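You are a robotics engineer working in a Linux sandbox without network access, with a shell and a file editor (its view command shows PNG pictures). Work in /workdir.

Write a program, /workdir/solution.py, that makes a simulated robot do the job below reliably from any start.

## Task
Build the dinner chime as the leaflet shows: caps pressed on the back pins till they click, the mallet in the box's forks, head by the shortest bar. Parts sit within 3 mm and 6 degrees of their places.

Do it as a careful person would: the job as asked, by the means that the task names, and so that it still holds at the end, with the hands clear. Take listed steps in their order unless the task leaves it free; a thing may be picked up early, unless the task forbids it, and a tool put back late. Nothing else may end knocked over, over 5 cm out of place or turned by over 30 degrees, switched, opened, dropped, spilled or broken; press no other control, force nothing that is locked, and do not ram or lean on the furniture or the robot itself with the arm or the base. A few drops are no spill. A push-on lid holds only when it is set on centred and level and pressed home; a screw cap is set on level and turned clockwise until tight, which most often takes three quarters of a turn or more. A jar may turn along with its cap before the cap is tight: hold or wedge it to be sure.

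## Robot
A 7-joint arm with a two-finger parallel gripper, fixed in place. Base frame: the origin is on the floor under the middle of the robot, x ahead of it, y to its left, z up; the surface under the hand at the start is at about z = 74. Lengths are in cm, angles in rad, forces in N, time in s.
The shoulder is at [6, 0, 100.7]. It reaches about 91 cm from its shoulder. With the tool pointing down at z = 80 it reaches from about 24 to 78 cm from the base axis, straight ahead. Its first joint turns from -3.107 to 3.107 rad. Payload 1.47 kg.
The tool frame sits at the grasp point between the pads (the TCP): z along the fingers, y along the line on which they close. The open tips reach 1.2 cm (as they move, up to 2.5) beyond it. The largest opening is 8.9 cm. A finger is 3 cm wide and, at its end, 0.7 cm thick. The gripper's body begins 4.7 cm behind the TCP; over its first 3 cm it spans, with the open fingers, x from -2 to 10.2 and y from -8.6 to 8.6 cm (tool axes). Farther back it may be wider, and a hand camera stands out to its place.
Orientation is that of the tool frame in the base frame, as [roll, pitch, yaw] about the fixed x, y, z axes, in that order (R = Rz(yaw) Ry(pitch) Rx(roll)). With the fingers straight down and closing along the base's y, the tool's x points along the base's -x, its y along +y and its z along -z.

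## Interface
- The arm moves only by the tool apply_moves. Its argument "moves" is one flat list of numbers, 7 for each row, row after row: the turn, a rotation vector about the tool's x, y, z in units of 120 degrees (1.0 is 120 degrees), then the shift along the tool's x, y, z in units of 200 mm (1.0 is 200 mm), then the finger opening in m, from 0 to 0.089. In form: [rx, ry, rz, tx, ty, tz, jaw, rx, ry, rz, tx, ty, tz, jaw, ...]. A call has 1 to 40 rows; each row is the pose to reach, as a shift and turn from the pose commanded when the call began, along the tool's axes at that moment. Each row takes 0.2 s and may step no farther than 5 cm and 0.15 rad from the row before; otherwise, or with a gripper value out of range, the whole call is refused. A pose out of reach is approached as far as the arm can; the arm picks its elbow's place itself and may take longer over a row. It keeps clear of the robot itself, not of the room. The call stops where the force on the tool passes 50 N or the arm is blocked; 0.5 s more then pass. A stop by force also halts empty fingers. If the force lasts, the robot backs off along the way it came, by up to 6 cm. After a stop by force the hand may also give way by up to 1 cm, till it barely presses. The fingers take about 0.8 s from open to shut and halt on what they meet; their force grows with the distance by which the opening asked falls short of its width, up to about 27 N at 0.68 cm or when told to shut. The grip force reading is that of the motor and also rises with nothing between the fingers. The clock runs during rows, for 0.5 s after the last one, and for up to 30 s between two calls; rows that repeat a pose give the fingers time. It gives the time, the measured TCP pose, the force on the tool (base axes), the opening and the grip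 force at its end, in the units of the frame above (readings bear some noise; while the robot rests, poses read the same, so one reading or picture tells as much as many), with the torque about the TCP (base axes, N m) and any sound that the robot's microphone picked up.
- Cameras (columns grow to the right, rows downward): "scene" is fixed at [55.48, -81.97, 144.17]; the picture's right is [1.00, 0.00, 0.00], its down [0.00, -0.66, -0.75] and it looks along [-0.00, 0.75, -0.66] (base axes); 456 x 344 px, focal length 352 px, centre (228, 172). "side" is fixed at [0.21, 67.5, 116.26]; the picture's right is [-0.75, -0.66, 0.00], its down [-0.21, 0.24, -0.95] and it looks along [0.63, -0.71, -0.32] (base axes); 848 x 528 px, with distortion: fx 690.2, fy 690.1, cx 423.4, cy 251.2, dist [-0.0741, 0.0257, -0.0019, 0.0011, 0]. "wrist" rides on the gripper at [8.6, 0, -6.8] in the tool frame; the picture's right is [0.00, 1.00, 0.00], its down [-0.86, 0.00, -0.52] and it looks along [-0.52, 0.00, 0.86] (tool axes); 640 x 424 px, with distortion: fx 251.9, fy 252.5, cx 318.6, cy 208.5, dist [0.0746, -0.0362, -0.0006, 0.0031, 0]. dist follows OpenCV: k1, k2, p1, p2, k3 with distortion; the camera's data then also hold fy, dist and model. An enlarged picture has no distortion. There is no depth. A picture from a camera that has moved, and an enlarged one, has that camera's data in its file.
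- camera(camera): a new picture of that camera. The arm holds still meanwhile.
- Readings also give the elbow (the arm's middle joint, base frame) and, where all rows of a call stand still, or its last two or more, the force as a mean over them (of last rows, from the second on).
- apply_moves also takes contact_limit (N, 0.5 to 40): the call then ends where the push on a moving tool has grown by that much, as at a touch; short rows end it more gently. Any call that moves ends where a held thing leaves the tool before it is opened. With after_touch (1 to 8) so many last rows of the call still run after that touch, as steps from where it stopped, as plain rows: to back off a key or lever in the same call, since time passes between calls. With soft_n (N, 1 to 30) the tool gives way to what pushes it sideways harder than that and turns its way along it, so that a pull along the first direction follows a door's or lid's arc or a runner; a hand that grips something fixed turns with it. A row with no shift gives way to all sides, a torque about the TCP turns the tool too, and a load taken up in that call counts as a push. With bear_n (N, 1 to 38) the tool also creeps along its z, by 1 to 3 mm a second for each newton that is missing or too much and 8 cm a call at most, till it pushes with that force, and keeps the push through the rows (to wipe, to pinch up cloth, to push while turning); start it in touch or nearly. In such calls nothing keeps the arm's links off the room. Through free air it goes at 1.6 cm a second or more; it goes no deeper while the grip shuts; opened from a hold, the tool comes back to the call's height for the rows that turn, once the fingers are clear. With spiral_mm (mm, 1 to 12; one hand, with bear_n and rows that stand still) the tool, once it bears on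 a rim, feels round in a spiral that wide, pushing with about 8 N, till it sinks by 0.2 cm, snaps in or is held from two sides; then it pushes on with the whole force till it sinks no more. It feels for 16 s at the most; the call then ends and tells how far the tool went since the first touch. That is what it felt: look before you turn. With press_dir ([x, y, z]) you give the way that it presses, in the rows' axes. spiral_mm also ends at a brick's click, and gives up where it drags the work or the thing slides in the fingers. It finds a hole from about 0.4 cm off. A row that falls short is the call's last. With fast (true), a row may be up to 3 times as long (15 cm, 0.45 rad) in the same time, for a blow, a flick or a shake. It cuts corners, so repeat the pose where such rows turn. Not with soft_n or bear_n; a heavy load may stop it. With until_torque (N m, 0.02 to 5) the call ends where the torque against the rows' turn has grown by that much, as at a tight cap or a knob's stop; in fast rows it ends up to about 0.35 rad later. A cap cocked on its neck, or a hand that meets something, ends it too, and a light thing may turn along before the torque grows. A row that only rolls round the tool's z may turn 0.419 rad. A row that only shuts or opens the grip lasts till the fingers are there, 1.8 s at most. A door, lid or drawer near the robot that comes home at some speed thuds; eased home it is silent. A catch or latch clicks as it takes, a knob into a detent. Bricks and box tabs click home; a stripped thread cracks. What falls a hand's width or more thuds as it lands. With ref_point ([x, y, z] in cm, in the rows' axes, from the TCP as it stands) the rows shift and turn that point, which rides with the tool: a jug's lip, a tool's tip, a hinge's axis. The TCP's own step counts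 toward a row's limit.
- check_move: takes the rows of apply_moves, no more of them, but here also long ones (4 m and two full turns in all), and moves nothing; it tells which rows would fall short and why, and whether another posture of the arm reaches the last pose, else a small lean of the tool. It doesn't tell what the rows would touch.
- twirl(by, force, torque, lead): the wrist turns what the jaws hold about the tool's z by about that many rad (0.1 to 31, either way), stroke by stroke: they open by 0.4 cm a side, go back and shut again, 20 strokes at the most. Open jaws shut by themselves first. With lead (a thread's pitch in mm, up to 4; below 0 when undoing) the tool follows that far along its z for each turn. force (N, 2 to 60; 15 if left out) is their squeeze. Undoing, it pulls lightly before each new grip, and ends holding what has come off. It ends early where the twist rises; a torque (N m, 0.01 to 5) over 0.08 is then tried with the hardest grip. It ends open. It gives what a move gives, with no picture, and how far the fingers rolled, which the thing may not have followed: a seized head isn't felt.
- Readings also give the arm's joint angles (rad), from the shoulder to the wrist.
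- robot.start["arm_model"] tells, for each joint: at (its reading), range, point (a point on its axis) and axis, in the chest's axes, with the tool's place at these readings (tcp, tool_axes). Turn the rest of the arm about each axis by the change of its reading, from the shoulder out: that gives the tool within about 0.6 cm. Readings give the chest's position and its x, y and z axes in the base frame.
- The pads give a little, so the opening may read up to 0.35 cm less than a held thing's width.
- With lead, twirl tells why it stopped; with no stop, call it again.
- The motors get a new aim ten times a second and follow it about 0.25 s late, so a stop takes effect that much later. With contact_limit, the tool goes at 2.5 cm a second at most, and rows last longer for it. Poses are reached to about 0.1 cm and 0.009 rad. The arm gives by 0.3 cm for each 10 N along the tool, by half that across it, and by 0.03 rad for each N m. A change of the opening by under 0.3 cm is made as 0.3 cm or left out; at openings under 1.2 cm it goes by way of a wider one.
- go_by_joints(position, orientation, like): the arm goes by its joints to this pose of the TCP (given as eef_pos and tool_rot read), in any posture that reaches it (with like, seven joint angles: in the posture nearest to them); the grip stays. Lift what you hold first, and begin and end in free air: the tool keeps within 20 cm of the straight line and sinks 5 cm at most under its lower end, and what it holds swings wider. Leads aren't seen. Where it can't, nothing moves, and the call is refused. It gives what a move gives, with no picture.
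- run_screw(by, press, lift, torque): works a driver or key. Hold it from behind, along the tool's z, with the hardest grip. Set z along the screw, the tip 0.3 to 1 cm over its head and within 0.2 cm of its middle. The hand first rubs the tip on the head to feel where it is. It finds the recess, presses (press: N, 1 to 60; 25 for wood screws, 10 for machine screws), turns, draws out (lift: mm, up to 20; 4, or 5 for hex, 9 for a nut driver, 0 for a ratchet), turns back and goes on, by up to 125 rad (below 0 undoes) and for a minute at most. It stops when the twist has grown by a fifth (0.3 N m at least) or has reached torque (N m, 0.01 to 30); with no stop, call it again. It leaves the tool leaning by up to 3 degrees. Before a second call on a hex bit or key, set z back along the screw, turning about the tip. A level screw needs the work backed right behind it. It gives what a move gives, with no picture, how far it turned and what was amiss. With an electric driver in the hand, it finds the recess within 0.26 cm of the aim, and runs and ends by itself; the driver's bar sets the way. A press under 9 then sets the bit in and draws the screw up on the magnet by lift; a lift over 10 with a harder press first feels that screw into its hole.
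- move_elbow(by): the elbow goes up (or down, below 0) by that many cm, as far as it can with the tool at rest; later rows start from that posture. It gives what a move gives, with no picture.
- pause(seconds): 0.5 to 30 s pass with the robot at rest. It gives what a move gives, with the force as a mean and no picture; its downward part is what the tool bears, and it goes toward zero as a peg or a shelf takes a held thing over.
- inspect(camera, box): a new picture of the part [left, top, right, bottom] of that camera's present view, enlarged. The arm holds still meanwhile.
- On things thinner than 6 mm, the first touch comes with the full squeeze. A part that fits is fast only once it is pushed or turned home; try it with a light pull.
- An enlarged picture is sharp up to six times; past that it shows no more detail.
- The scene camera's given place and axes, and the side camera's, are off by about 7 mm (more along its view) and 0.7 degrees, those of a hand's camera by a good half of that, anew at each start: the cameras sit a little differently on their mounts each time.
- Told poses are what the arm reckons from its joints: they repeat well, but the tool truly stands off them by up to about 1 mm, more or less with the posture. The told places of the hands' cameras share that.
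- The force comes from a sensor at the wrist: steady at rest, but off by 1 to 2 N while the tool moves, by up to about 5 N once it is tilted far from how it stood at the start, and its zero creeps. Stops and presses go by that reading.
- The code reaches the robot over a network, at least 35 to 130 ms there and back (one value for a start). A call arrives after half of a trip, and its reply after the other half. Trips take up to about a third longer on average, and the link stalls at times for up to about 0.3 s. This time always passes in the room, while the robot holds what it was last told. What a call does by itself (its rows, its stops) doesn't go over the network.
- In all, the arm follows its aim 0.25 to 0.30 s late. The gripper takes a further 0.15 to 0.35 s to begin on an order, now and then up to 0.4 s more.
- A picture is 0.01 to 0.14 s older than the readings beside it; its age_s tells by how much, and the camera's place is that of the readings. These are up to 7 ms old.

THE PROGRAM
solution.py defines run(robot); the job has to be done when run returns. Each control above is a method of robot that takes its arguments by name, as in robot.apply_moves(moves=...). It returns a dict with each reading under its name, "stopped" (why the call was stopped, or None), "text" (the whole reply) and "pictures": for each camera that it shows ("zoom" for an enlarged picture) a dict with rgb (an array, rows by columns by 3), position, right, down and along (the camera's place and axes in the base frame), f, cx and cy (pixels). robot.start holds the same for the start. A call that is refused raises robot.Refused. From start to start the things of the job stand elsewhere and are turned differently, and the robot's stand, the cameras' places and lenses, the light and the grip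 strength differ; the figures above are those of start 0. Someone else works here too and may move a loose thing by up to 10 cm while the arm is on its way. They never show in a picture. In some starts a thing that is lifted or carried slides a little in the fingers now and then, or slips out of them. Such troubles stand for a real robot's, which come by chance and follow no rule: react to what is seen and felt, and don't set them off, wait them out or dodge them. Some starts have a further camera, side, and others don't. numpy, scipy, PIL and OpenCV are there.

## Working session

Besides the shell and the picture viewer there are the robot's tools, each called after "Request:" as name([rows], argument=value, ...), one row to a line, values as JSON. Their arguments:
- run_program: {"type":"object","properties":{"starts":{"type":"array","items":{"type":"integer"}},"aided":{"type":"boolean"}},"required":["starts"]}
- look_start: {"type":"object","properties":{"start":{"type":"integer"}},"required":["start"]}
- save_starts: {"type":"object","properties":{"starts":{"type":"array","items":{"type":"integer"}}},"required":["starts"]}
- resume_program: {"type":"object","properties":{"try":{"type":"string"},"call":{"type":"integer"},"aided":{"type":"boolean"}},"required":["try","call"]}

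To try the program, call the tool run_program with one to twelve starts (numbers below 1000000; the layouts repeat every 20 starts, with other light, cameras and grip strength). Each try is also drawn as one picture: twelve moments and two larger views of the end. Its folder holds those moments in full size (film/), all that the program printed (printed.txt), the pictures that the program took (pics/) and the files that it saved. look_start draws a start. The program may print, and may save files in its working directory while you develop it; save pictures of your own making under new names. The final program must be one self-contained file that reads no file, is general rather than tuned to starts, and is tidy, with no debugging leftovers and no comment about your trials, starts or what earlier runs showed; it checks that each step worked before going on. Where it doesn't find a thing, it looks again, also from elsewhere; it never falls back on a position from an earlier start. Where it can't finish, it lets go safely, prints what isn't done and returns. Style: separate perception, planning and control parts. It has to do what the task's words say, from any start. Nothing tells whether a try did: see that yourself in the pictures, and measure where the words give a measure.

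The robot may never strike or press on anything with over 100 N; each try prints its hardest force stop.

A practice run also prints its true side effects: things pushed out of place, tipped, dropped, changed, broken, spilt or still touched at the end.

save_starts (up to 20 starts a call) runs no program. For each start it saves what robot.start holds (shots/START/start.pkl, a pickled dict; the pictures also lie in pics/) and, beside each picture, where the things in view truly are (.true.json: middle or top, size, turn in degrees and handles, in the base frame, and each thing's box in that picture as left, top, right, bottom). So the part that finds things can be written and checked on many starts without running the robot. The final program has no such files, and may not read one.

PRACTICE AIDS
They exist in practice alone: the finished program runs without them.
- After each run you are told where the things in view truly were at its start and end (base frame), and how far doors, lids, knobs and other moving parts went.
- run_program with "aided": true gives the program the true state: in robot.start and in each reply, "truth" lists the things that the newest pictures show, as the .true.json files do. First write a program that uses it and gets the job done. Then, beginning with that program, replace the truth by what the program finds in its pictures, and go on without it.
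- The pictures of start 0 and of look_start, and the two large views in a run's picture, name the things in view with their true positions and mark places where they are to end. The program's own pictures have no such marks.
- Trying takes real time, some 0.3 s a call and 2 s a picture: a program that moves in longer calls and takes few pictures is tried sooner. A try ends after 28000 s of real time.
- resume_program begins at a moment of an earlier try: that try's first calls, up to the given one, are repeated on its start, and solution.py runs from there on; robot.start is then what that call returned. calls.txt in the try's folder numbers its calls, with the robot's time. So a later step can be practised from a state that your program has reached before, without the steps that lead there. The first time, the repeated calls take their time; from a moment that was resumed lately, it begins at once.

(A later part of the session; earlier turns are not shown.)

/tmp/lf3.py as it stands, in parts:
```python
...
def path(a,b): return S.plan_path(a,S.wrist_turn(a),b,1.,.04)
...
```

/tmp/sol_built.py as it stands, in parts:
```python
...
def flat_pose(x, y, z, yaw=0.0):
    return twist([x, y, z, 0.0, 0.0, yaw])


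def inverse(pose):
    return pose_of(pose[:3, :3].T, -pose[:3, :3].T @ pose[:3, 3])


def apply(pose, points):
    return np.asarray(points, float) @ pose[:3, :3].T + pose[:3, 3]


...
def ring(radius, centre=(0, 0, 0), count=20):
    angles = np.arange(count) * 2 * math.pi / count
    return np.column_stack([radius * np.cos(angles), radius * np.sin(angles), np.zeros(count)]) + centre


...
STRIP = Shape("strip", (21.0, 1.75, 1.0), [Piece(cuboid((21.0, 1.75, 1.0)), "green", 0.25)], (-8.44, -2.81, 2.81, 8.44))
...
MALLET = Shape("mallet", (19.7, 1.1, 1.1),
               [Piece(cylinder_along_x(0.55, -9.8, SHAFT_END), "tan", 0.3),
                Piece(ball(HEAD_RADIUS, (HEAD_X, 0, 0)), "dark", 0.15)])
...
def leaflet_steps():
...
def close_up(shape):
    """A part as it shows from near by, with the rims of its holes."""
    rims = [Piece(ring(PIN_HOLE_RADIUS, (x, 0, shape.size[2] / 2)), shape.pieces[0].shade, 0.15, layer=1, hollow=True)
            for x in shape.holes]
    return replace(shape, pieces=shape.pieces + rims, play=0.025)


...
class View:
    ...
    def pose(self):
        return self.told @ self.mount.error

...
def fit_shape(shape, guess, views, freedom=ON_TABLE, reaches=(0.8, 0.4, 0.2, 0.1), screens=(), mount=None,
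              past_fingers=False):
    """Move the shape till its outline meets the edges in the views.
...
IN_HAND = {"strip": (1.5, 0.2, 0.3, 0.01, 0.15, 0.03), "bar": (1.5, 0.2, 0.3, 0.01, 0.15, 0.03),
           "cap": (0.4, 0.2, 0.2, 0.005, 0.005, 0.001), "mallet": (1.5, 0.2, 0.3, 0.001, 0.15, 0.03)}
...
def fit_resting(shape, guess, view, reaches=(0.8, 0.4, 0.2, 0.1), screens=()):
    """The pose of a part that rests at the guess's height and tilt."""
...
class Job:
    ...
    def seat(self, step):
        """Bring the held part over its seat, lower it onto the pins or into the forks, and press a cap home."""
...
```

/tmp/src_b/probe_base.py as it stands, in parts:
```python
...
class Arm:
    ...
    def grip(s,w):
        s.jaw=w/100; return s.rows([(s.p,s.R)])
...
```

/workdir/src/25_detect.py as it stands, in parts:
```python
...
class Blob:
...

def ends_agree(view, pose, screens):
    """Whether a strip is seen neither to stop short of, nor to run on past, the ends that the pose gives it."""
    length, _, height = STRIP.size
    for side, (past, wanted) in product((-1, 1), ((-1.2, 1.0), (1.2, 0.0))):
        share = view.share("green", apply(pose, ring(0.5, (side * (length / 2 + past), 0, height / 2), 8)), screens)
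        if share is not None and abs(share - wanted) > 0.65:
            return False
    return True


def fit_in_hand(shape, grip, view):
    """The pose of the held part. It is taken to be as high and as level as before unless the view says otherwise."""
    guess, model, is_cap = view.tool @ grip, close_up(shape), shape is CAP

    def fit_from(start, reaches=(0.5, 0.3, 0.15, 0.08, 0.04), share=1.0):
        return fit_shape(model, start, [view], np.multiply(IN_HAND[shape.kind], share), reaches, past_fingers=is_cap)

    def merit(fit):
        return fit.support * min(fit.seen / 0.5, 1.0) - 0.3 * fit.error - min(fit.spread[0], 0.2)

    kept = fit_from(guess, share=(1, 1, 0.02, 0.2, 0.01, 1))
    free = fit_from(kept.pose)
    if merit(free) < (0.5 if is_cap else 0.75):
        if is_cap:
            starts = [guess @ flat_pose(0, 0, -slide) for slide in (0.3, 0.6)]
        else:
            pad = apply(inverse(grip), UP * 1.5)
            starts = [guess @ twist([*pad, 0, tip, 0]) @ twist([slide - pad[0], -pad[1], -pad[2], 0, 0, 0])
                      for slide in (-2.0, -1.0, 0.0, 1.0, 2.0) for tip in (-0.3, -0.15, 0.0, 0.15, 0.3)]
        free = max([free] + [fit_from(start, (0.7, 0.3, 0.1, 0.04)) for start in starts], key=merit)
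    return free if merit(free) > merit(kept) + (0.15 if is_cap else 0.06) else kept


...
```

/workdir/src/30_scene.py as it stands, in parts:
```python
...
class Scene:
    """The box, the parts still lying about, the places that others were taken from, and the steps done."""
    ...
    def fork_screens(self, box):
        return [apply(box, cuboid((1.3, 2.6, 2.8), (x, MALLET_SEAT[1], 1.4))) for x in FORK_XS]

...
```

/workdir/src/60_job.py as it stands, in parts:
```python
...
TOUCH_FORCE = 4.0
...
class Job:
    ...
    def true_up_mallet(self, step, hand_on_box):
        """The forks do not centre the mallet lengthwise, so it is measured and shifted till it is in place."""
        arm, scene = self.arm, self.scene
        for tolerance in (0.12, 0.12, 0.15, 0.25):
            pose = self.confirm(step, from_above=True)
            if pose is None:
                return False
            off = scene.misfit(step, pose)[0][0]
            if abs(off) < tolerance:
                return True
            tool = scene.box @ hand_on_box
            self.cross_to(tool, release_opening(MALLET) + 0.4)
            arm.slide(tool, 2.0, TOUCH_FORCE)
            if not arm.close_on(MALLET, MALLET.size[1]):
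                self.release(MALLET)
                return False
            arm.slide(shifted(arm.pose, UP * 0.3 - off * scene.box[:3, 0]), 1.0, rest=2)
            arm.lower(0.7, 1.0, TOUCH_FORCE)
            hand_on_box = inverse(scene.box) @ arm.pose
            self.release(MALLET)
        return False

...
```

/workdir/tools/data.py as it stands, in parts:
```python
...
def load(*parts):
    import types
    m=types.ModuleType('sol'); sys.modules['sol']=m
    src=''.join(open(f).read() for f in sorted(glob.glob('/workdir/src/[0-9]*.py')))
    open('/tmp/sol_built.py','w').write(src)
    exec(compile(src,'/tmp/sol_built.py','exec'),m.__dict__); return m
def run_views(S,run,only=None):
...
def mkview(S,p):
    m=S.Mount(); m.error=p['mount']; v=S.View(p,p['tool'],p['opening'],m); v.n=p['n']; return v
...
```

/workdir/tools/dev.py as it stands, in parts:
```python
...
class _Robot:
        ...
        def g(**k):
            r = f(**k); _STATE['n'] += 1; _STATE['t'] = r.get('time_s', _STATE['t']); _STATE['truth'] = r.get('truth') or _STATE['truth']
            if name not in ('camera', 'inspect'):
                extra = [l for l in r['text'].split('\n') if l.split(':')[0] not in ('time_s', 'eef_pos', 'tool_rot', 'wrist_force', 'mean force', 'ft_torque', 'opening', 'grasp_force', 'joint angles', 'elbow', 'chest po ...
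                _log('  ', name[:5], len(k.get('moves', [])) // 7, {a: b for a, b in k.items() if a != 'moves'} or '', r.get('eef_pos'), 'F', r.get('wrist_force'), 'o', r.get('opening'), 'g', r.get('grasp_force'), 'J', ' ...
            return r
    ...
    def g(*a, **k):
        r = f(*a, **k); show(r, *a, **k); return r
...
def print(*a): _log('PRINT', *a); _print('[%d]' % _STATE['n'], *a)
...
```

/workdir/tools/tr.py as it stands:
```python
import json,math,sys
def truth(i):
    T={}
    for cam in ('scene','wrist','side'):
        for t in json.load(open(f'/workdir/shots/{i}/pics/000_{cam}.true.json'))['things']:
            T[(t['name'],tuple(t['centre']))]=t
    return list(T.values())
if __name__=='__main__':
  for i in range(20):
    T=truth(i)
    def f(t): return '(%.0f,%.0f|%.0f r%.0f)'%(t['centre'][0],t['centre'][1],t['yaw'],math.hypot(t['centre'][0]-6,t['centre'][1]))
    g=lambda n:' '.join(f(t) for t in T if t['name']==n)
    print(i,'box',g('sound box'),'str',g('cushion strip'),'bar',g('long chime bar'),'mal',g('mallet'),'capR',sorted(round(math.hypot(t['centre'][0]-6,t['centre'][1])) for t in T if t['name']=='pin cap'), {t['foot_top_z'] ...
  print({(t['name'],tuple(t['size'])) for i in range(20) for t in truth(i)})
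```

```bash
cd /workdir && cat > /tmp/ev2.py <<'E'
import sys,pickle; sys.path.insert(0,'/workdir/tools')
from data import *
from multiprocessing import Pool
S=load(); V=pickle.load(open('/tmp/mallet_views.pkl','rb'))
np.set_printoptions(precision=2,suppress=True,linewidth=200)
def one(i):
    p=V[i]; v=mkview(S,p); grip=p['grip']; g=v.tool@grip; c=np.array(p['true']['centre']); model=S.close_up(S.MALLET)
    def ff(start,reaches=(0.5,0.3,0.15,0.08,0.04),share=1.0): return S.fit_shape(model,start,[v],np.multiply(S.IN_HAND['mallet'],share),reaches)
    kept=ff(g,share=(1,1,0.02,0.2,0.01,1)); free=ff(kept.pose)
    e=lambda f:(f.pose[:3,3]-c)@g[:3,:3]
    return '%s %d d%2.0f guess %s kept %s %.2f %.2f %.2f sd%.2f | free %s %.2f %.2f %.2f sd%.2f'%(p['run'],p['n'],grip[0,0],(g[:3,3]-c)@g[:3,:3],e(kept),kept.support,kept.seen,kept.error,kept.spread[0],e(free),free.support,free.seen,free.error,free.spread[0]),grip[0,0],np.abs(e(kept)).max(),kept.support
with Pool(2) as P: R=P.map(one,range(len(V)))
for s,d,e,su in R:
    if d<0 and (su<0.9 or e>0.25) or su<0.75 or e>0.35: print(s)
print(sum(d<0 for s,d,e,su in R))
E
python /tmp/ev2.py
```

```text
020_start113 500 d 1 guess [-2.52 -0.55  2.34] kept [-2.71 -0.53  2.34] 0.40 0.54 0.60 sd0.04 | free [-2.43 -0.55  2.65] 0.63 0.51 0.41 sd0.09
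020_start113 560 d-1 guess [0.01 0.01 0.01] kept [-0.04  0.03  0.01] 0.87 0.30 0.24 sd0.05 | free [-0.33  0.01 -0.54] 0.90 0.30 0.47 sd0.80
020_start113 562 d-1 guess [ 0.13 -0.01  0.  ] kept [ 0.03 -0.01  0.01] 0.87 0.29 0.40 sd0.05 | free [ 0.19 -0.04 -0.55] 0.95 0.33 0.48 sd0.40
021_start120 258 d 1 guess [ 0.18  0.14 -0.02] kept [-0.03  0.16 -0.02] 0.69 0.54 0.38 sd0.01 | free [0.   0.16 0.19] 0.99 0.55 0.32 sd0.01
021_start122 269 d 1 guess [ 0.01  0.08 -0.05] kept [-0.06 -0.01 -0.05] 0.67 0.68 0.43 sd0.01 | free [-0.16  0.    0.04] 0.91 0.67 0.36 sd0.01
021_start123 228 d 1 guess [-0.04 -0.01 -0.14] kept [-0.09  0.04 -0.14] 0.66 0.54 0.49 sd0.01 | free [-0.13  0.03 -0.04] 0.96 0.55 0.40 sd0.01
021_start126 237 d 1 guess [-0.07  0.07  0.11] kept [-0.38  0.12  0.11] 0.91 0.48 0.54 sd0.02 | free [-0.45  0.12  0.14] 0.95 0.49 0.48 sd0.03
021_start126 239 d 1 guess [-0.27  0.04  0.13] kept [-0.37  0.04  0.13] 0.97 0.48 0.48 sd0.02 | free [-0.45  0.04  0.19] 0.97 0.49 0.35 sd0.03
021_start128 232 d 1 guess [0.04 0.06 0.02] kept [-0.04  0.01  0.02] 0.65 0.56 0.36 sd0.01 | free [-0.05  0.01  0.2 ] 0.95 0.55 0.38 sd0.01
021_start129 230 d 1 guess [ 0.08 -0.04 -0.06] kept [-0.02 -0.09 -0.06] 0.71 0.64 0.46 sd0.01 | free [-0.   -0.08  0.21] 0.98 0.63 0.41 sd0.01
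021_start131 230 d-1 guess [ 0.13 -0.01  0.02] kept [0.26 0.03 0.02] 0.96 0.29 0.50 sd0.06 | free [ 0.83  0.03 -0.01] 0.98 0.30 0.47 sd0.74
021_start131 232 d-1 guess [ 2.31  0.07 -0.19] kept [ 2.05  0.05 -0.19] 0.81 0.37 0.41 sd0.04 | free [ 1.75  0.06 -0.14] 0.90 0.34 0.46 sd0.90
022_start100 353 d 1 guess [ 0.03  0.06 -0.05] kept [-0.04  0.05 -0.05] 0.68 0.55 0.44 sd0.01 | free [-0.06  0.04  0.11] 0.94 0.54 0.41 sd0.01
022_start107 719 d 1 guess [ 0.22 -0.06  0.08] kept [-0.01  0.06  0.08] 0.66 0.66 0.62 sd0.01 | free [-0.    0.06  0.2 ] 0.89 0.65 0.49 sd0.01
022_start107 721 d 1 guess [ 0.11 -0.03  0.44] kept [ 0.01 -0.05  0.44] 0.88 0.60 0.44 sd0.01 | free [ 0.01 -0.05  0.45] 0.88 0.60 0.42 sd0.01
023_start100 362 d 1 guess [ 0.07  0.07 -0.04] kept [-0.07  0.06 -0.04] 0.65 0.55 0.41 sd0.01 | free [-0.08  0.06  0.12] 0.93 0.54 0.37 sd0.01
023_start102 531 d 1 guess [-0.04 -0.14 -0.02] kept [-0.08 -0.08 -0.02] 0.69 0.62 0.46 sd0.01 | free [-0.13 -0.11 -0.33] 0.94 0.61 0.28 sd0.01
023_start102 533 d 1 guess [-0.06 -0.06 -0.07] kept [-0.25 -0.06 -0.07] 0.69 0.61 0.51 sd0.01 | free [-0.2  -0.09 -0.44] 0.94 0.62 0.46 sd0.01
023_start107 465 d-1 guess [ 0.15 -0.09 -0.05] kept [ 0.3  -0.18 -0.05] 0.90 0.31 0.57 sd0.06 | free [ 3.02 -0.16 -0.4 ] 0.72 0.37 0.55 sd0.02
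023_start107 467 d-1 guess [ 0.42 -0.19 -0.07] kept [ 0.32 -0.18 -0.07] 0.88 0.31 0.58 sd0.06 | free [ 0.68 -0.18  0.05] 0.91 0.31 0.46 sd0.80
024_start132 235 d 1 guess [-0.    0.16 -0.14] kept [-0.02  0.12 -0.14] 0.62 0.57 0.47 sd0.01 | free [-0.2   0.12 -0.08] 0.91 0.57 0.27 sd0.02
024_start134 235 d 1 guess [-0.08  0.03  0.02] kept [-0.18  0.02  0.02] 0.64 0.50 0.47 sd0.01 | free [-0.24  0.02 -0.01] 0.88 0.50 0.30 sd0.01
024_start136 228 d 1 guess [0.16 0.08 0.08] kept [ 0.03 -0.04  0.08] 0.65 0.56 0.47 sd0.01 | free [-0.02 -0.03  0.03] 0.84 0.57 0.28 sd0.01
024_start138 373 d 1 guess [-0.07 -0.    0.04] kept [-0.12  0.02  0.04] 0.69 0.59 0.52 sd0.01 | free [-0.14  0.02  0.17] 0.90 0.58 0.37 sd0.01
024_start139 257 d 1 guess [ 0.08 -0.1  -0.05] kept [-0.06 -0.21 -0.05] 0.67 0.59 0.71 sd0.02 | free [-0.28 -0.21 -0.07] 0.80 0.59 0.51 sd0.03
024_start141 232 d 1 guess [0.06 0.06 0.06] kept [-0.09 -0.04  0.06] 0.72 0.57 0.51 sd0.01 | free [-0.24 -0.14 -0.02] 0.85 0.66 0.52 sd0.02
024_start159 231 d 1 guess [ 0.06 -0.09 -0.01] kept [-0.01 -0.11 -0.01] 0.72 0.56 0.59 sd0.02 | free [-0.19 -0.1   0.02] 0.85 0.56 0.29 sd0.03
024_start160 234 d 1 guess [ 0.06  0.04 -0.01] kept [-0.11  0.15 -0.01] 0.71 0.59 0.48 sd0.01 | free [-0.09  0.17  0.22] 0.99 0.58 0.45 sd0.01
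026_start126 342 d 1 guess [-0.32  0.02  0.08] kept [-0.18  0.06  0.08] 0.74 0.66 0.46 sd0.01 | free [-0.16  0.06  0.22] 0.96 0.66 0.37 sd0.01
026_start134 402 d 1 guess [-0.02 -0.01  0.15] kept [-0.05  0.02  0.15] 0.72 0.60 0.62 sd0.01 | free [-0.04  0.02  0.17] 0.85 0.58 0.42 sd0.01
026_start134 404 d 1 guess [-0.1  -0.07 -0.79] kept [-0.1  -0.11 -0.79] 0.70 0.71 0.55 sd0.01 | free [-0.1  -0.09 -0.65] 0.75 0.69 0.53 sd0.01
031_start171 348 d-1 guess [ 0.03  0.04 -0.02] kept [-0.88  0.08 -0.01] 0.82 0.29 0.47 sd0.13 | free [-0.19  0.07 -0.02] 0.92 0.30 0.43 sd0.57
031_start171 350 d-1 guess [ 2.21  0.02 -0.25] kept [ 2.13  0.01 -0.25] 0.75 0.33 0.43 sd0.18 | free [ 1.82  0.   -0.16] 0.82 0.32 0.46 sd0.62
031_start172 232 d 1 guess [-0.12 -0.09  0.06] kept [-0.02 -0.29  0.06] 0.56 0.61 0.66 sd0.01 | free [-0.11 -0.27  0.03] 0.78 0.58 0.48 sd0.02
031_start173 256 d 1 guess [-0.03 -0.04  0.09] kept [-0.04 -0.12  0.09] 0.75 0.59 0.49 sd0.01 | free [-0.08 -0.11  0.17] 0.92 0.58 0.36 sd0.01
031_start174 233 d 1 guess [-0.17  0.09 -0.03] kept [-0.19  0.08 -0.03] 0.68 0.51 0.48 sd0.01 | free [-0.26  0.1  -0.03] 0.97 0.51 0.39 sd0.02
031_start175 252 d 1 guess [-0.01 -0.08 -0.08] kept [ 0.01 -0.16 -0.08] 0.68 0.65 0.60 sd0.02 | free [-0.3  -0.18 -0.28] 0.90 0.64 0.52 sd0.04
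031_start175 254 d 1 guess [-0.39 -0.12 -0.26] kept [-0.39 -0.11 -0.26] 0.94 0.64 0.50 sd0.01 | free [-0.38 -0.15 -0.55] 0.92 0.65 0.45 sd0.03
031_start176 226 d 1 guess [-0.05  0.03 -0.07] kept [-0.09  0.07 -0.07] 0.69 0.52 0.43 sd0.01 | free [-0.16  0.07 -0.05] 0.97 0.54 0.33 sd0.01
031_start177 231 d 1 guess [ 0.04 -0.06  0.07] kept [ 0.03 -0.07  0.07] 0.74 0.56 0.43 sd0.01 | free [ 0.01 -0.06  0.16] 0.97 0.56 0.31 sd0.01
031_start178 227 d 1 guess [-0.08  0.01 -0.01] kept [-0.01 -0.01 -0.01] 0.66 0.54 0.42 sd0.01 | free [-0.05 -0.01 -0.05] 0.88 0.54 0.36 sd0.01
031_start179 231 d 1 guess [-0.04  0.11 -0.05] kept [-0.06  0.03 -0.05] 0.60 0.58 0.53 sd0.02 | free [-0.26  0.04 -0.08] 0.78 0.58 0.33 sd0.03
033_start300 234 d 1 guess [-0.05  0.01  0.02] kept [-0.09  0.07  0.02] 0.73 0.58 0.51 sd0.01 | free [-0.08  0.08  0.14] 0.99 0.56 0.45 sd0.01
033_start301 252 d 1 guess [-0.04  0.02  0.06] kept [-0.01 -0.02  0.06] 0.71 0.56 0.50 sd0.01 | free [-0.15 -0.11 -0.21] 0.89 0.60 0.46 sd0.02
033_start303 261 d 1 guess [-0.27  0.04 -0.05] kept [-0.18  0.04 -0.05] 0.64 0.56 0.48 sd0.01 | free [-0.19  0.05 -0.15] 0.89 0.56 0.32 sd0.02
033_start304 244 d 1 guess [-0.29  0.06 -0.04] kept [-0.28 -0.04 -0.04] 0.64 0.64 0.43 sd0.01 | free [-0.31 -0.03 -0.18] 0.70 0.65 0.53 sd0.03
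033_start307 235 d-1 guess [ 2.58 -0.05 -0.78] kept [ 2.55 -0.08 -0.78] 0.69 0.40 0.53 sd0.16 | free [ 2.47 -0.07 -0.83] 0.65 0.40 0.45 sd0.12
033_start307 237 d-1 guess [ 3.54 -0.07 -0.92] kept [ 3.26 -0.03 -0.92] 0.58 0.38 0.62 sd0.16 | free [ 2.97 -0.06 -0.84] 0.67 0.40 0.59 sd0.06
033_start307 302 d-1 guess [-0.06  0.05  0.01] kept [-0.15  0.04  0.01] 0.87 0.32 0.50 sd0.20 | free [ 0.34  0.03 -0.13] 0.85 0.33 0.41 sd0.75
033_start307 304 d-1 guess [ 0.92  0.01 -0.63] kept [ 0.85  0.01 -0.63] 0.84 0.36 0.54 sd0.21 | free [ 0.52  0.01 -0.58] 0.88 0.32 0.53 sd0.87
033_start308 250 d 1 guess [-0.07  0.04 -0.04] kept [-0.01 -0.02 -0.04] 0.70 0.64 0.42 sd0.01 | free [-0.02 -0.01  0.16] 0.98 0.63 0.42 sd0.01
033_start309 236 d 1 guess [0.09 0.12 0.01] kept [0.04 0.12 0.01] 0.73 0.63 0.45 sd0.01 | free [0.06 0.12 0.25] 0.91 0.63 0.41 sd0.01
033_start310 238 d 1 guess [ 0.11  0.07 -0.02] kept [ 0.12  0.02 -0.02] 0.58 0.58 0.57 sd0.02 | free [-0.14  0.02 -0.11] 0.79 0.58 0.47 sd0.03
033_start311 229 d-1 guess [ 0.18  0.03 -0.1 ] kept [ 0.44  0.07 -0.1 ] 0.88 0.35 0.49 sd0.08 | free [ 1.4   0.06 -0.16] 0.91 0.38 0.35 sd0.05
033_start311 231 d-1 guess [ 1.32  0.09 -0.06] kept [ 1.2   0.07 -0.06] 0.91 0.35 0.37 sd0.07 | free [ 1.24  0.07 -0.01] 0.84 0.38 0.31 sd0.04
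20
```

```bash
cd /workdir && cat src/30_scene.py | sed -n 1,221p; cat src/50_arm.py; grep -h "sight_seated mallet" runs/0[23]*/log.txt | sed 's/.*sup //' | awk '{print $1}' | sort | uniq -c | tr '\n' ';'
```

```text
# ---------------------------------------------------------------------------------------------------------------------
# Perception: what is known of the table
# ---------------------------------------------------------------------------------------------------------------------

@dataclass(eq=False)
class Part:
    shape: Shape
    pose: np.ndarray
    quality: float = 0.0
    seen_in: View = None
    strayed: bool = False   # it does not lie as the kit is laid out


@dataclass
class Scene:
    """The box, the parts still lying about, the places that others were taken from, and the steps done."""
    wanted: list
    table_z: float = TABLE_Z
    box: np.ndarray = None
    loose: list = field(default_factory=list)
    taken: list = field(default_factory=list)
    done: list = field(default_factory=list)
    stands: dict = field(default_factory=dict)
    shunned: list = field(default_factory=list)     # hand poses that did not work out
    box_support: float = 0.72                       # asked of a view of the box; it is eased after each false alarm

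    @property
    def top_z(self):
        return self.table_z + BOX_HEIGHT

    @property
    def open_steps(self):
        return [step for step in self.wanted if step not in self.done]

    def level(self, box):
        return flat_pose(*box[:2, 3], self.top_z, yaw_of(box))

    def lying(self, shape):
        return [part for part in self.loose if part.shape is shape]

    def needed(self, shape):
        return sum(step.shape is shape for step in self.open_steps)

    def is_free(self, step):
        """Whether a seated part could be taken off again."""
        if step.shape is STRIP:
            return not any(other.shape in BARS for other in self.done)
        if step.shape in BARS:
            return not any(other.shape is CAP and abs(other.seat[0, 3] - step.seat[0, 3]) < 1.0 for other in self.done)
        return step.shape is MALLET

    def near_box(self, point):
        return np.linalg.norm(point - self.box[:3, 3]) < 20.0

    def placed(self, but=None):
        """The shape and pose of each part whose place is known."""
        return [(step.shape, self.box @ step.seat) for step in self.done if step is not but] \
            + [(part.shape, part.pose) for part in self.loose if part is not but]

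    def poses_of(self, kind):
        return [pose for shape, pose in self.placed() if shape.kind == kind]

    def screens_of(self, kind):
        return [hull for shape, pose in self.placed() if shape.kind == kind for hull in envelope(shape, pose, 0.15)]

    def take_up(self, part):
        self.loose.remove(part)
        if not part.strayed:
            self.taken.append(part)

    # The box

    def fork_screens(self, box):
        return [apply(box, cuboid((1.3, 2.6, 2.8), (x, MALLET_SEAT[1], 1.4))) for x in FORK_XS]

    def fit_box(self, guess, view, screens, reaches):
        """Its height is left a little free, since the arm's own reckoning varies that much with its posture."""
        fit = fit_shape(assembly(self.done), self.level(guess), [view], (0.5, 0.5, 0.1, 0.001, 0.001, 0.03), reaches,
                        self.fork_screens(guess) + list(screens))
        sure = fit.support > self.box_support and max(fit.spread[:2]) < 0.1
        return fit if sure and abs(fit.pose[2, 3] - self.top_z) < 0.35 else None

    def follow_box(self, view, screens=()):
        """Sharpen the box's pose from a view, or find where it has gone; tells whether the view shows it well."""
        fit = self.fit_box(self.box, view, screens, (0.6, 0.3, 0.15, 0.08))
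        if fit is None:
            found = find_box(view, self.top_z, yaw_of(self.box))
            fit = found and self.fit_box(found.pose, view, screens, (1.0, 0.6, 0.3, 0.15, 0.08))
        if fit is not None:
            self.box = flat_pose(*fit.pose[:3, 3], yaw_of(fit.pose))
        return fit is not None

    def misfit(self, step, pose):
        """How far a part is from its seat, as a shift in the box's frame and an angle."""
        local = inverse(self.box) @ pose
        axis = 2 if step.shape is CAP else 0
        alike = local[:3, axis] @ step.seat[:3, axis]
        if step.shape.holes:
            alike = min(abs(alike), abs(local[2, 2]))
        return local[:3, 3] - step.seat[:3, 3], math.acos(np.clip(alike, -1, 1))

    def sight_seated(self, step, view):
        """The pose in which the view shows a part on its seat, if it does."""
        layers = ("strip", "bar", "cap")
        above = layers[layers.index(step.shape.kind) + 1:] if step.shape.kind in layers else ()
        screens = self.fork_screens(self.box) + [hull for kind in above for hull in self.screens_of(kind)]
        fit = fit_resting(step.shape, self.box @ step.seat, view, (0.5, 0.3, 0.15, 0.1), screens)
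        shift, angle = self.misfit(step, fit.pose)
        near = np.linalg.norm(shift) < (0.9 if step.shape is MALLET else 0.35) and angle < rad(4)
        clear = fit.support > {"bar": 0.78, "cap": 0.45}.get(step.shape.kind, 0.6) and fit.seen > 0.15
        whole = step.shape is not STRIP or ends_agree(view, fit.pose, screens)
        return fit.pose if near and clear and whole else None

    # The loose parts

    def update(self, view):
        """Take over what a view shows of the loose parts: where they lie now, and which are gone."""
        for kind in dict.fromkeys(step.shape.kind for step in self.open_steps):
            for shape, fit in find_parts(view, kind, self.table_z + LAID_OUT_AT[kind]):
                if self.needed(shape) and self._may_lie_at(shape, fit.pose, view):
                    self._note(Part(shape, fit.pose, fit.support * min(fit.seen, 0.8), view))
        box = [apply(self.box, cuboid((28.0, 26.0, 8.0), (0, 0, -0.5)))]
        for part in [part for part in self.loose if part.seen_in is not view]:
            share = view.share(part.shape.pieces[0].shade, spine_of(part.shape, part.pose, 0.8), box)
            if share is not None and share < 0.15 and np.linalg.norm(part.pose[:3, 3] - view.eye) < 45:
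                self.loose.remove(part)
        self._note_stands()

    def follow(self, part, view):
        """Sharpen a part's pose from a near view; tells whether it is still there and lies as it was thought to."""
        if part.seen_in is not view:
            fit = fit_resting(replace(part.shape, play=0.04), part.pose, view) if part.shape is not CAP \
                else fit_resting(CAP, part.pose, view, (0.8, 0.4, 0.2, 0.1, 0.05))
            if fit.support > (0.6 if part.strayed else 0.75) and fit.seen > 0.3 and max(fit.spread[:2]) < 0.1:
                part.pose, part.seen_in = fit.pose, view
        return part.seen_in is view

    def unexplained(self, view, shape):
        """The places on the table of patches that have this part's shade and belong to no known part."""
        known = self.screens_of(shape.kind)
        area = shape.size[0] * shape.size[1]
        return [blob.centre for blob in find_blobs(view, SHADE_OF[shape.kind], self.table_z + 1.0)
                if 0.3 * area < blob.area < 4.0 * area and view.sees(blob.centre[None], known)[0]]

    def _may_lie_at(self, shape, pose, view):
        """Parts on the box, the strays and the drawings on the leaflet are not parts as they are laid out."""
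        x, y, _ = np.abs(apply(inverse(self.box), pose[:3, 3]))
        hulls = [apply(self.box, cuboid((BOX_SIZE[0] - 3, BOX_SIZE[1] - 3, 3.0), (0, 0, 1.5)))]
        hulls += [hull for part in self.loose if part.strayed and part.shape.kind == shape.kind
                  for hull in envelope(part.shape, part.pose)]
        on_box = x < BOX_SIZE[0] / 2 and y < BOX_SIZE[1] / 2
        if on_box or any(behind_hull(view.eye, hull, pose[None, :3, 3])[0] for hull in hulls):
            return False
        return shape is not CAP or (view.share("table", apply(pose, ring(2.2))) or 0) > 0.25

    def _note(self, new):
        """A sighting sharpens the known part at that place; one elsewhere has to be clear or wanted to count."""
        known = sorted(self.lying(new.shape), key=lambda part: gap_xy(part.pose, new.pose))
        if known and gap_xy(known[0].pose, new.pose) < 1.5:
            old = known[0]
            if new.quality > min(old.quality - 0.1, 0.7) and not old.strayed:
                turn = wrap(yaw_of(new.pose) - yaw_of(old.pose))
                turn = 0.0 if new.shape is CAP else turn if new.shape is MALLET else wrap(2 * turn) / 2
                old.pose = flat_pose(*new.pose[:3, 3], yaw_of(old.pose) + turn)
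                old.quality, old.seen_in = new.quality, new.seen_in
        elif len(known) < self.needed(new.shape):
            self.loose.append(new)
        elif new.quality > 0.72:
            old = known[0]
            same = len(known) == 1 or distance_to([(old.pose, old.shape.size)], new.pose[None, :3, 3])[0] < 1.0
            if same and old.seen_in is not new.seen_in and gap_xy(old.pose, new.pose) < 12 and new.shape is not CAP:
                self.loose.remove(old)
            self.loose.append(new)

    def _note_stands(self):
        """The rack lies under the bars and the holder under the mallet, as long as those have not been taken."""
        bars = [part.pose for part in self.loose if part.shape.kind == "bar" and not part.strayed]
        if len(bars) == len(BARS):
            centre = np.mean([pose[:2, 3] for pose in bars], axis=0)
            rack = flat_pose(*centre, self.table_z, yaw_of(bars[0]) + math.pi / 2)
            rails = [(rack @ flat_pose(0, y, RACK_HEIGHT / 2), (23.0, 1.2, RACK_HEIGHT)) for y in (-4.0, 4.0)]
            self.stands["rack"] = rails + [(rack @ flat_pose(x, 0, 0.3), (1.2, 9.2, 0.6)) for x in (-10.6, 10.6)]
        for mallet in self.lying(MALLET):
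            if not mallet.strayed:
                holder = flat_pose(*mallet.pose[:2, 3], self.table_z, yaw_of(mallet.pose))
                forks = [(holder @ flat_pose(x, 0, 1.6), (1.0, 2.3, 3.2)) for x in (-6.52, 5.98)]
                self.stands["holder"] = [(holder @ flat_pose(-0.3, 0, 0.25), (14.5, 3.6, 0.5))] + forks

    def obstacles(self, but=None):
        """Everything that the hand has to keep off, as (pose, size) of cuboids. It cannot get under a part either."""
        things = [(self.box @ flat_pose(0, 0, -BOX_HEIGHT / 2), BOX_SIZE[:2] + (BOX_HEIGHT,))]
        things += [(self.box @ flat_pose(x, MALLET_SEAT[1], 1.35), (1.0, 2.3, 2.7)) for x in FORK_XS]
        things += [(self.box @ flat_pose(*pin_xy(column, back), PIN_HEIGHT / 2), (0.5, 0.5, PIN_HEIGHT))
                   for column in range(4) for back in (False, True)]
        things += [thing for stand in self.stands.values() for thing in stand]
        for shape, pose in self.placed(but):
            under = pose[2, 3] - self.table_z if tilt_of(pose) < rad(2) else 0.0
            things.append((shifted(pose, -UP * under / 2), np.add(shape.size, UP * under)))
            if shape is MALLET:
                things.append((pose @ flat_pose(HEAD_X, 0, 0), (2 * HEAD_RADIUS,) * 3))
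        return things

    def depth_on_table(self, points):
        """How far the points lie within the area spanned by all that stands or has stood on the table."""
        things = self.obstacles() + [(part.pose, part.shape.size) for part in self.taken]
        area = cv2.convexHull(np.vstack([apply(pose, cuboid(size))[:, :2] for pose, size in things]).astype(np.float32))
        return np.array([cv2.pointPolygonTest(area, (float(x), float(y)), True) for x, y, _ in points])


def top_of(thing):
    return apply(thing[0], cuboid(thing[1]))[:, 2].max()


def distance_to(things, points):
    nearest = np.full(len(points), 99.0)
    for pose, size in things:
        out = np.abs((points - pose[:3, 3]) @ pose[:3, :3]) - np.array(size) / 2
        nearest = np.minimum(nearest, np.linalg.norm(np.maximum(out, 0), axis=1) + np.minimum(out.max(axis=1), 0))
    return nearest

# ---------------------------------------------------------------------------------------------------------------------
# Control
# ---------------------------------------------------------------------------------------------------------------------

class Setback(Exception):
    """A try at a step went wrong in a way that a fresh look and another try may mend."""


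class Dropped(Setback):
    """The held part has left the fingers."""

    def __init__(self, shape):
        super().__init__(f"a {shape.kind} slipped out of the fingers")
        self.shape = shape


class OutOfReach(Setback):
    """The arm cannot get to a pose."""


class Unfinished(Exception):
    """The job cannot be finished."""


class Arm:
    """Moves in the base frame, on top of the robot's rows."""

    def __init__(self, robot):
        self.robot = robot
        self.jaw = robot.start["opening"]
        self.holding, self.held_width = None, 0.0
        self.clicks = 0
        self._note(robot.start)

    def _note(self, reply):
        self.reply = reply
        self.pose = pose_of(Rotation.from_euler("xyz", reply["tool_rot"]).as_matrix(), reply["eef_pos"])
        self.opening = reply["opening"]

    @property
    def z(self):
        return self.pose[2, 3]

    @property
    def turn(self):
        """The wrist's turn, unwrapped to the side that the last joint is really on."""
        turn = wrist_turn(self.pose)
        return turn + 2 * math.pi * round((-self.reply["joint angles"][6] - turn) / (2 * math.pi))

    @property
    def wrist_over(self):
        """Whether the wrist has passed its straight position, beyond which the planned paths do not hold."""
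        joints = self.reply["joint angles"]
        return joints[5] < -0.1 or abs(joints[4]) > 2.2

    def _call(self, control, **arguments):
        try:
            self._note(control(**arguments))
        except self.robot.Refused as refusal:
            raise OutOfReach(f"a move was refused: {refusal}") from refusal
        heard = self.reply["text"].lower().partition("heard:")[2].partition("\n")[0]
        self.clicks += "snap" in heard or "click" in heard
        if self.holding is not None and self.opening < 0.62 * self.held_width:
            shape = self.holding
            self.set_jaw(release_opening(shape))    # the fingers may have shut on a pin
            raise Dropped(shape)
        return self.reply["stopped"]

    def _send(self, poses, **options):
        """Run one row for each pose. Returns why the call was stopped, if it was."""
        moves = []
        for pose in poses:
            step = inverse(self.pose) @ pose
            moves += [*turn_between(np.eye(4), step) / rad(120), *step[:3, 3] / 20.0, min(self.jaw, 8.9) / 100]
        return self._call(self.robot.apply_moves, moves=np.array(moves).tolist(), **options)

    def straighten(self, z):
        """Rise to a height and go by the joints into the usual posture, with the elbow up and the wrist bent down."""
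        azimuth = azimuth_of(self.pose[:3, 3])
        self.travel(hand_pose(polar(azimuth, 50.0, z), yaw_of(self.pose), rad(10)))
        for height in (z, z + 10.0) if self.z > z - 6.0 else ():
            with suppress(OutOfReach):
                self._call(self.robot.go_by_joints, position=polar(azimuth, 50.0, height).tolist(),
                           orientation=[math.pi, rad(-15), azimuth], like=[azimuth, 0.0, 0.0, 2.1, 0.0, 0.8, 0.0])
                return

    def travel(self, goal, opening=None):
        """Through free air to the goal, where the arm comes to rest; tells whether it got there."""
        if opening is not None:
            self.jaw = opening
        step_cm, step_rad = (4.5, 0.135) if self.holding is None else (3.0, 0.11)
        for _ in range(8):
            rows = plan_path(self.pose, self.turn, goal, step_cm, step_rad)
            last = len(rows) <= 20
            stopped = self._send(rows + [goal] * 2 if last else rows[:18])
            if stopped and "force" in stopped:
                raise Setback("the hand met something on its way")
            if last and is_near(self.pose, goal, 0.5, 0.03):
                return True
            if last and not stopped:
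                break
        return False

    def slide(self, goal, speed, limit=None, rest=0):
        """Straight to the goal at a speed in cm/s. With a force limit, tells whether a touch ended the move."""
        step = inverse(self.pose) @ goal
        six = np.concatenate([step[:3, 3], turn_between(np.eye(4), step)])
        count = max(math.ceil(np.linalg.norm(six[:3]) / (0.2 * speed)), math.ceil(np.linalg.norm(six[3:]) / 0.08), 1)
        count = min(count, 40 - rest)
        rows = [self.pose @ twist(six * k / count) for k in range(1, count + 1)] + [goal] * rest
        stopped = self._send(rows, **({} if limit is None else {"contact_limit": limit}))
        return bool(stopped) and "force" in stopped

    def lower(self, depth, speed, limit):
        return self.slide(shifted(self.pose, -UP * depth), speed, limit)

    def bear_down(self, force, rows=3, **options):
        """Push down with a steady force, and follow as far as what is pushed gives way."""
        self._send([self.pose] * rows, bear_n=force, press_dir=(self.pose[:3, :3].T @ -UP).tolist(), **options)

    def rise_to(self, z, speed=12.0, rest=0):
        if z > self.z + 0.1:
            limit = max(LONGEST_STRETCH + 0.3, stretch(self.pose))
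            self.slide(within_reach(shifted(self.pose, UP * (z - self.z)), limit), speed, rest=rest)

    def set_jaw(self, opening):
        self.jaw, self.holding = opening, None
        self._send([self.pose])

    def close_on(self, shape, width):
        """Shut the fingers on a part; tells whether something of its width is between them."""
        self.set_jaw(0.0)
        if -0.4 < self.opening - width < (0.8 if shape is CAP else 0.4):
            self.holding, self.held_width = shape, min(self.opening, width)
        return self.holding is not None


class Eye:
    """The hand camera. Its told pose is finer than the tool's reading, so each picture also sharpens the arm's pose."""

    def __init__(self, robot, arm):
        self.robot, self.arm = robot, arm
        self.mount = Mount()
        self._on_tool = []

    def look(self):
        return self._view(self.robot.camera(camera="wrist")["pictures"]["wrist"])

    def zoom(self, view, point, times):
        """An enlarged picture round a point; `view` is a plain one from the same place."""
        height, width = view.rgb.shape[:2]
        half = np.array([width, height]) / (2 * times)
        centre = np.clip(view.project(point[None])[0][0], half, np.array([width, height]) - half)
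        box = [int(round(value)) for value in (*(centre - half), *(centre + half))]
        return self._view(self.robot.inspect(camera="wrist", box=box)["pictures"]["zoom"], view.table_colour)

    def _view(self, picture, table_colour=None):
        told = told_pose(picture)
        if len(self._on_tool) < 8:
            self._on_tool.append(inverse(self.arm.pose) @ told)
        on_tool = np.array(self._on_tool)
        mean = pose_of(Rotation.from_matrix(on_tool[:, :3, :3]).mean().as_matrix(), on_tool[:, :3, 3].mean(axis=0))
        self.arm.pose = told @ inverse(mean)
        return View(picture, self.arm.pose, self.arm.opening, self.mount, table_colour)
      1 0.62;      1 0.63;      1 0.65;      2 0.67;      1 0.68;      1 0.70;      2 0.71;      2 0.72;      3 0.73;      1 0.75;      4 0.77;      4 0.78;      2 0.79;      7 0.80;      2 0.81;      2 0.83;      3 0.84;      1 0.85;      2 0.86;      2 0.87;      3 0.88;      7 0.89;      8 0.90;      8 0.91;     13 0.92;     14 0.93;      8 0.94;      7 0.95;     13 0.96;     12 0.97;      5 0.98;      5 0.99;     10 1.00;
```

```bash
cd /workdir && python - <<'E'
import sys; sys.path.insert(0,'tools')
def rep(f,a,b):
    s=open(f).read(); assert s.count(a)==1,(f,a,s.count(a)); open(f,'w').write(s.replace(a,b))
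rep('src/25_detect.py','''def ends_agree(view, pose, screens):
    """Whether a strip is seen neither to stop short of, nor to run on past, the ends that the pose gives it."""
    length, _, height = STRIP.size
    for side, (past, wanted) in product((-1, 1), ((-1.2, 1.0), (1.2, 0.0))):
        share = view.share("green", apply(pose, ring(0.5, (side * (length / 2 + past), 0, height / 2), 8)), screens)
''','''def ends_agree(shape, view, pose, screens):
    """Whether a strip or the mallet's shaft is seen neither to stop short of, nor to run on past, its free ends."""
    length, width, height = shape.size
    for side, (past, wanted) in product((-1,) if shape is MALLET else (-1, 1), ((-1.2, 1.0), (1.2, 0.0))):
        patch = ring(0.28 * width, (side * (length / 2 + past), 0, height / 2), 8)
        share = view.share(shape.pieces[0].shade, apply(pose, patch), screens)
''')
rep('src/25_detect.py','''    kept = fit_from(guess, share=(1, 1, 0.02, 0.2, 0.01, 1))
''','''    if shape is MALLET and grip[0, 0] < 0:      # with its head behind the fingers, only its place sideways shows
        return fit_from(guess, share=(0.005, 1, 0.02, 0.2, 0.01, 1))
    kept = fit_from(guess, share=(1, 1, 0.02, 0.2, 0.01, 1))
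''')
rep('src/30_scene.py','whole = step.shape is not STRIP or ends_agree(view, fit.pose, screens)','whole = step.shape not in (STRIP, MALLET) or ends_agree(step.shape, view, fit.pose, screens)')
rep('src/60_job.py','scene.box[:3, 0]), 1.0, rest=2)','scene.box[:3, 0]), 1.0, TOUCH_FORCE, rest=2)')
E
grep -n "ends_agree" src/*.py; python /tmp/ev.py
cat > /tmp/ev3.py <<'E'
import sys,glob,os; sys.path.insert(0,'/workdir/tools')
from data import *
S=load(); np.set_printoptions(precision=2,suppress=True)
steps=S.leaflet_steps(); tot=0; worst=[1,0]
for d in sorted(glob.glob('/workdir/runs/0[23]*')):
    run=os.path.basename(d)
    if not os.path.exists(d+'/views.pkl'): continue
    ns={}
    for a in open(d+'/log.txt'):
        if 'sight_seated mallet' in a:
            ns[int(a[1:].split()[0])]=a
    if not ns: continue
    for p in run_views(S,run,lambda p:p['n'] in ns):
        if 'rgb' not in p: continue
        m=re.search(r'\(([-\d. ]+)\|',ns[p['n']]); xyz=[float(x) for x in m.group(1).split()]
        pose=p['box']@steps[-1].seat; pose[:3,3]=xyz
        v=mkview(S,p); sc=S.Scene(steps); scr=sc.fork_screens(p['box'])
        sh=[v.share('tan',S.apply(pose,S.ring(0.31,(-(9.85+past),0,0.55),8)),scr) for past in (-1.2,1.2)]
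        ok=S.ends_agree(S.MALLET,v,pose,scr); tot+=1
        t=[t for t in p['truth'] or [] if t['name']=='mallet']
        off=np.linalg.norm(np.array(t[0]['centre'])-xyz) if t else -1
        if not ok or off>0.6 or None in sh or sh[0]<0.6 or sh[1]>0.4: print(run,p['n'],ok,sh,'off %.1f'%off)
print(tot)
E
python /tmp/ev3.py
```

```text
src/25_detect.py:132:def ends_agree(shape, view, pose, screens):
src/30_scene.py:113:        whole = step.shape not in (STRIP, MALLET) or ends_agree(step.shape, view, fit.pose, screens)
020_start113 500 dir 1 guess [-2.52 -0.55  2.34] fit [-2.43 -0.55  2.65] 0.63 0.51 0.41
021_start126 237 dir 1 guess [-0.07  0.07  0.11] fit [-0.45  0.12  0.14] 0.95 0.49 0.48
021_start131 232 dir -1 guess [ 2.31  0.07 -0.19] fit [ 2.31  0.05 -0.2 ] 0.73 0.36 0.45
022_start107 719 dir 1 guess [ 0.22 -0.06  0.08] fit [-0.    0.04  0.47] 0.91 0.62 0.44
022_start107 721 dir 1 guess [ 0.11 -0.03  0.44] fit [ 0.01 -0.05  0.44] 0.88 0.60 0.44
022_start135 716 dir 1 guess [-0.12  0.02 -0.01] fit [-0.33 -0.21 -0.9 ] 0.88 0.75 0.47
023_start102 533 dir 1 guess [-0.06 -0.06 -0.07] fit [-0.2  -0.09 -0.44] 0.94 0.62 0.46
023_start107 467 dir -1 guess [ 0.42 -0.19 -0.07] fit [ 0.42 -0.17 -0.07] 0.88 0.30 0.70
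026_start134 402 dir 1 guess [-0.02 -0.01  0.15] fit [ 0.03 -0.09 -0.83] 0.92 0.70 0.45
026_start134 404 dir 1 guess [-0.1  -0.07 -0.79] fit [-0.1  -0.08 -0.64] 0.75 0.68 0.49
031_start171 350 dir -1 guess [ 2.21  0.02 -0.25] fit [ 2.21  0.01 -0.25] 0.71 0.36 0.41
033_start307 235 dir -1 guess [ 2.58 -0.05 -0.78] fit [ 2.58 -0.08 -0.78] 0.69 0.41 0.52
033_start307 237 dir -1 guess [ 3.54 -0.07 -0.92] fit [ 3.54 -0.07 -0.92] 0.69 0.41 0.61
033_start307 304 dir -1 guess [ 0.92  0.01 -0.63] fit [ 0.92  0.01 -0.63] 0.82 0.37 0.53
033_start311 231 dir -1 guess [ 1.32  0.09 -0.06] fit [ 1.32  0.07 -0.06] 0.87 0.39 0.51
15 132 [0.14 0.06 0.11]
021_start124 311 True [0.7309038043022156, None] off 0.1
021_start125 259 True [0.5752261877059937, 0.0] off 0.3
021_start127 237 True [0.9994803667068481, 0.42322874069213867] off 0.1
021_start127 246 True [1.0, 0.44559478759765625] off 0.2
021_start131 241 True [1.0, 0.6260597109794617] off 0.2
021_start131 250 True [1.0, 0.575843095779419] off 0.2
022_start107 738 True [1.0, 0.4589068293571472] off 0.2
022_start107 740 True [None, None] off 0.2
022_start135 733 True [0.531568706035614, 0.0] off 0.3
023_start107 473 True [1.0, 0.5281155109405518] off 0.2
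023_start107 482 True [1.0, 0.5085527300834656] off 0.2
023_start107 484 True [0.89586341381073, None] off 0.3
023_start135 519 True [0.5507748126983643, 0.0] off 0.3
024_start132 245 True [0.8065540790557861, None] off 0.1
024_start133 246 True [0.5553150177001953, 0.0] off 0.2
024_start134 245 True [0.6606354713439941, None] off 0.1
024_start139 267 True [0.6939153075218201, None] off 0.1
025_start131 443 True [1.0, 0.585392415523529] off 0.1
025_start139 387 True [0.7618511915206909, None] off 0.1
026_start126 352 True [0.5456535816192627, 0.0] off 0.3
026_start134 421 True [0.6096369624137878, None] off 0.2
031_start171 359 False [1.0, 0.9001097679138184] off 2.2
031_start171 368 False [1.0, 0.7631245851516724] off 1.9
031_start171 377 True [1.0, 0.38834211230278015] off 1.3
031_start171 386 True [1.0, 0.4656178951263428] off 0.1
031_start172 242 True [0.6952906847000122, None] off 0.2
031_start173 275 True [0.5804125666618347, 0.0] off 0.2
031_start176 236 True [0.575871467590332, 0.0] off 0.2
033_start305 238 True [0.5661541819572449, 0.0] off 0.3
033_start307 243 False [1.0, 1.0] off 3.6
033_start307 252 False [0.9601986408233643, 0.8243051767349243] off 3.5
033_start307 262 False [1.0, 0.9853284358978271] off 3.8
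033_start307 271 False [1.0, 1.0] off 3.7
033_start307 310 True [1.0, 0.5209755301475525] off 0.1
033_start307 319 True [1.0, 0.5227746963500977] off 0.1
033_start308 260 True [0.5928554534912109, 0.0] off 0.1
033_start309 246 True [0.7074846029281616, None] off 0.1
033_start311 239 True [1.0, 0.5930154323577881] off 0.1
033_start311 248 True [1.0, 0.6188163757324219] off 0.1
157
```

```bash
cd /workdir && grep -n "def fit_resting" -A12 src/*.py && cat > /tmp/ev4.py <<'E'
import sys,glob,os; sys.path.insert(0,'/workdir/tools')
from data import *
S=load(); np.set_printoptions(precision=2,suppress=True,linewidth=200)
steps=S.leaflet_steps(); tot=0; margins=[]
for d in sorted(glob.glob('/workdir/runs/0[23]*')):
    run=os.path.basename(d)
    if not os.path.exists(d+'/views.pkl'): continue
    ns={}; box=None
    for a in open(d+'/log.txt'):
        if 'fit_box box' in a:
            m=re.search(r'\(([-\d. ]+)\|([-\d. ]+)\)',a); box=S.flat_pose(*[float(x) for x in m.group(1).split()],np.radians(float(m.group(2).split()[2])))
        if 'sight_seated mallet' in a:
            ns[int(a[1:].split()[0])]=box
    if not ns: continue
    for p in run_views(S,run,lambda p:p['n'] in ns):
        if 'rgb' not in p: continue
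        box=ns[p['n']]; seat=box@steps[-1].seat
        v=mkview(S,p); sc=S.Scene(steps); scr=sc.fork_screens(box)
        xs=np.arange(-4,4)
        F=[S.fit_resting(S.MALLET,seat@S.flat_pose(x,0,0),v,(0.5,0.3,0.15,0.1),scr) for x in xs]
        t=[t for t in p['truth'] or [] if t['name']=='mallet']
        if not t: continue
        true=S.apply(S.inverse(seat),t[0]['centre'])[0]
        q=np.array([f.support*f.seen for f in F]); got=np.array([S.apply(S.inverse(seat),f.pose[:3,3])[0] for f in F]); b=q.argmax(); tot+=1
        right=np.abs(got-true)<0.45
        mg=(q[right].max() if right.any() else 0)-(q[~right].max()); margins.append(mg)
        if mg<0.05 or abs(true)>0.8: print(run,p['n'],'true %.2f got %.2f sup %.2f margin %.2f'%(true,got[b],F[b].support,mg),q)
print(tot,np.percentile(margins,[0,5,25,50]))
E
time python /tmp/ev4.py
```

```text
src/25_detect.py:108:def fit_resting(shape, guess, view, reaches=(0.8, 0.4, 0.2, 0.1), screens=()):
src/25_detect.py-109-    """The pose of a part that rests at the guess's height and tilt."""
src/25_detect.py-110-    attitude = pose_of(guess[:3, :3], 0.0)
src/25_detect.py-111-    tilted = replace(shape, pieces=[replace(piece, points=apply(attitude, piece.points)) for piece in shape.pieces])
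src/25_detect.py-112-    freedom = ON_TABLE[:5] + (0.002,) if shape is CAP and abs(guess[2, 2]) > 0.9 else ON_TABLE
src/25_detect.py-113-    fit = fit_shape(tilted, flat_pose(*guess[:3, 3]), [view], freedom, reaches, screens)
src/25_detect.py-114-    return replace(fit, pose=fit.pose @ attitude)
src/25_detect.py-115-
src/25_detect.py-116-
src/25_detect.py-117-def find_parts(view, kind, z):
src/25_detect.py-118-    fits = [(shape, fit_resting(shape, guess, view)) for shape, guess in guess_parts(view, kind, z)]
src/25_detect.py-119-    return [(shape, fit) for shape, fit in fits if fit.support > 0.65 and fit.seen > 0.5]
src/25_detect.py-120-
024_start133 246 true -0.14 got -0.18 sup 0.68 margin 0.04 [0.44 0.47 0.44 0.5  0.51 0.46 0.29 0.32]
025_start123 386 true 0.03 got -0.17 sup 0.77 margin 0.04 [0.38 0.46 0.39 0.49 0.5  0.4  0.3  0.31]
031_start171 359 true -2.87 got -2.29 sup 0.97 margin -0.06 [0.57 0.61 0.67 0.59 0.6  0.55 0.51 0.47]
031_start171 368 true -2.18 got -1.51 sup 0.94 margin -0.09 [0.57 0.58 0.66 0.67 0.59 0.55 0.51 0.48]
031_start171 377 true -1.86 got -1.13 sup 0.91 margin -0.66 [0.55 0.58 0.58 0.66 0.6  0.55 0.52 0.5 ]
033_start307 243 true -4.33 got -4.56 sup 0.98 margin 0.15 [0.76 0.61 0.55 0.55 0.51 0.48 0.44 0.41]
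033_start307 252 true -4.33 got -4.61 sup 0.97 margin 0.18 [0.77 0.59 0.52 0.52 0.49 0.46 0.41 0.41]
033_start307 262 true -4.25 got -4.56 sup 0.99 margin 0.18 [0.78 0.6  0.52 0.51 0.49 0.46 0.41 0.41]
033_start307 271 true -4.30 got -4.56 sup 0.97 margin 0.15 [0.76 0.61 0.52 0.5  0.5  0.46 0.4  0.39]
157 [-0.66  0.11  0.16  0.19]
real	0m32.693s
user	0m32.630s
sys	0m0.192s
```

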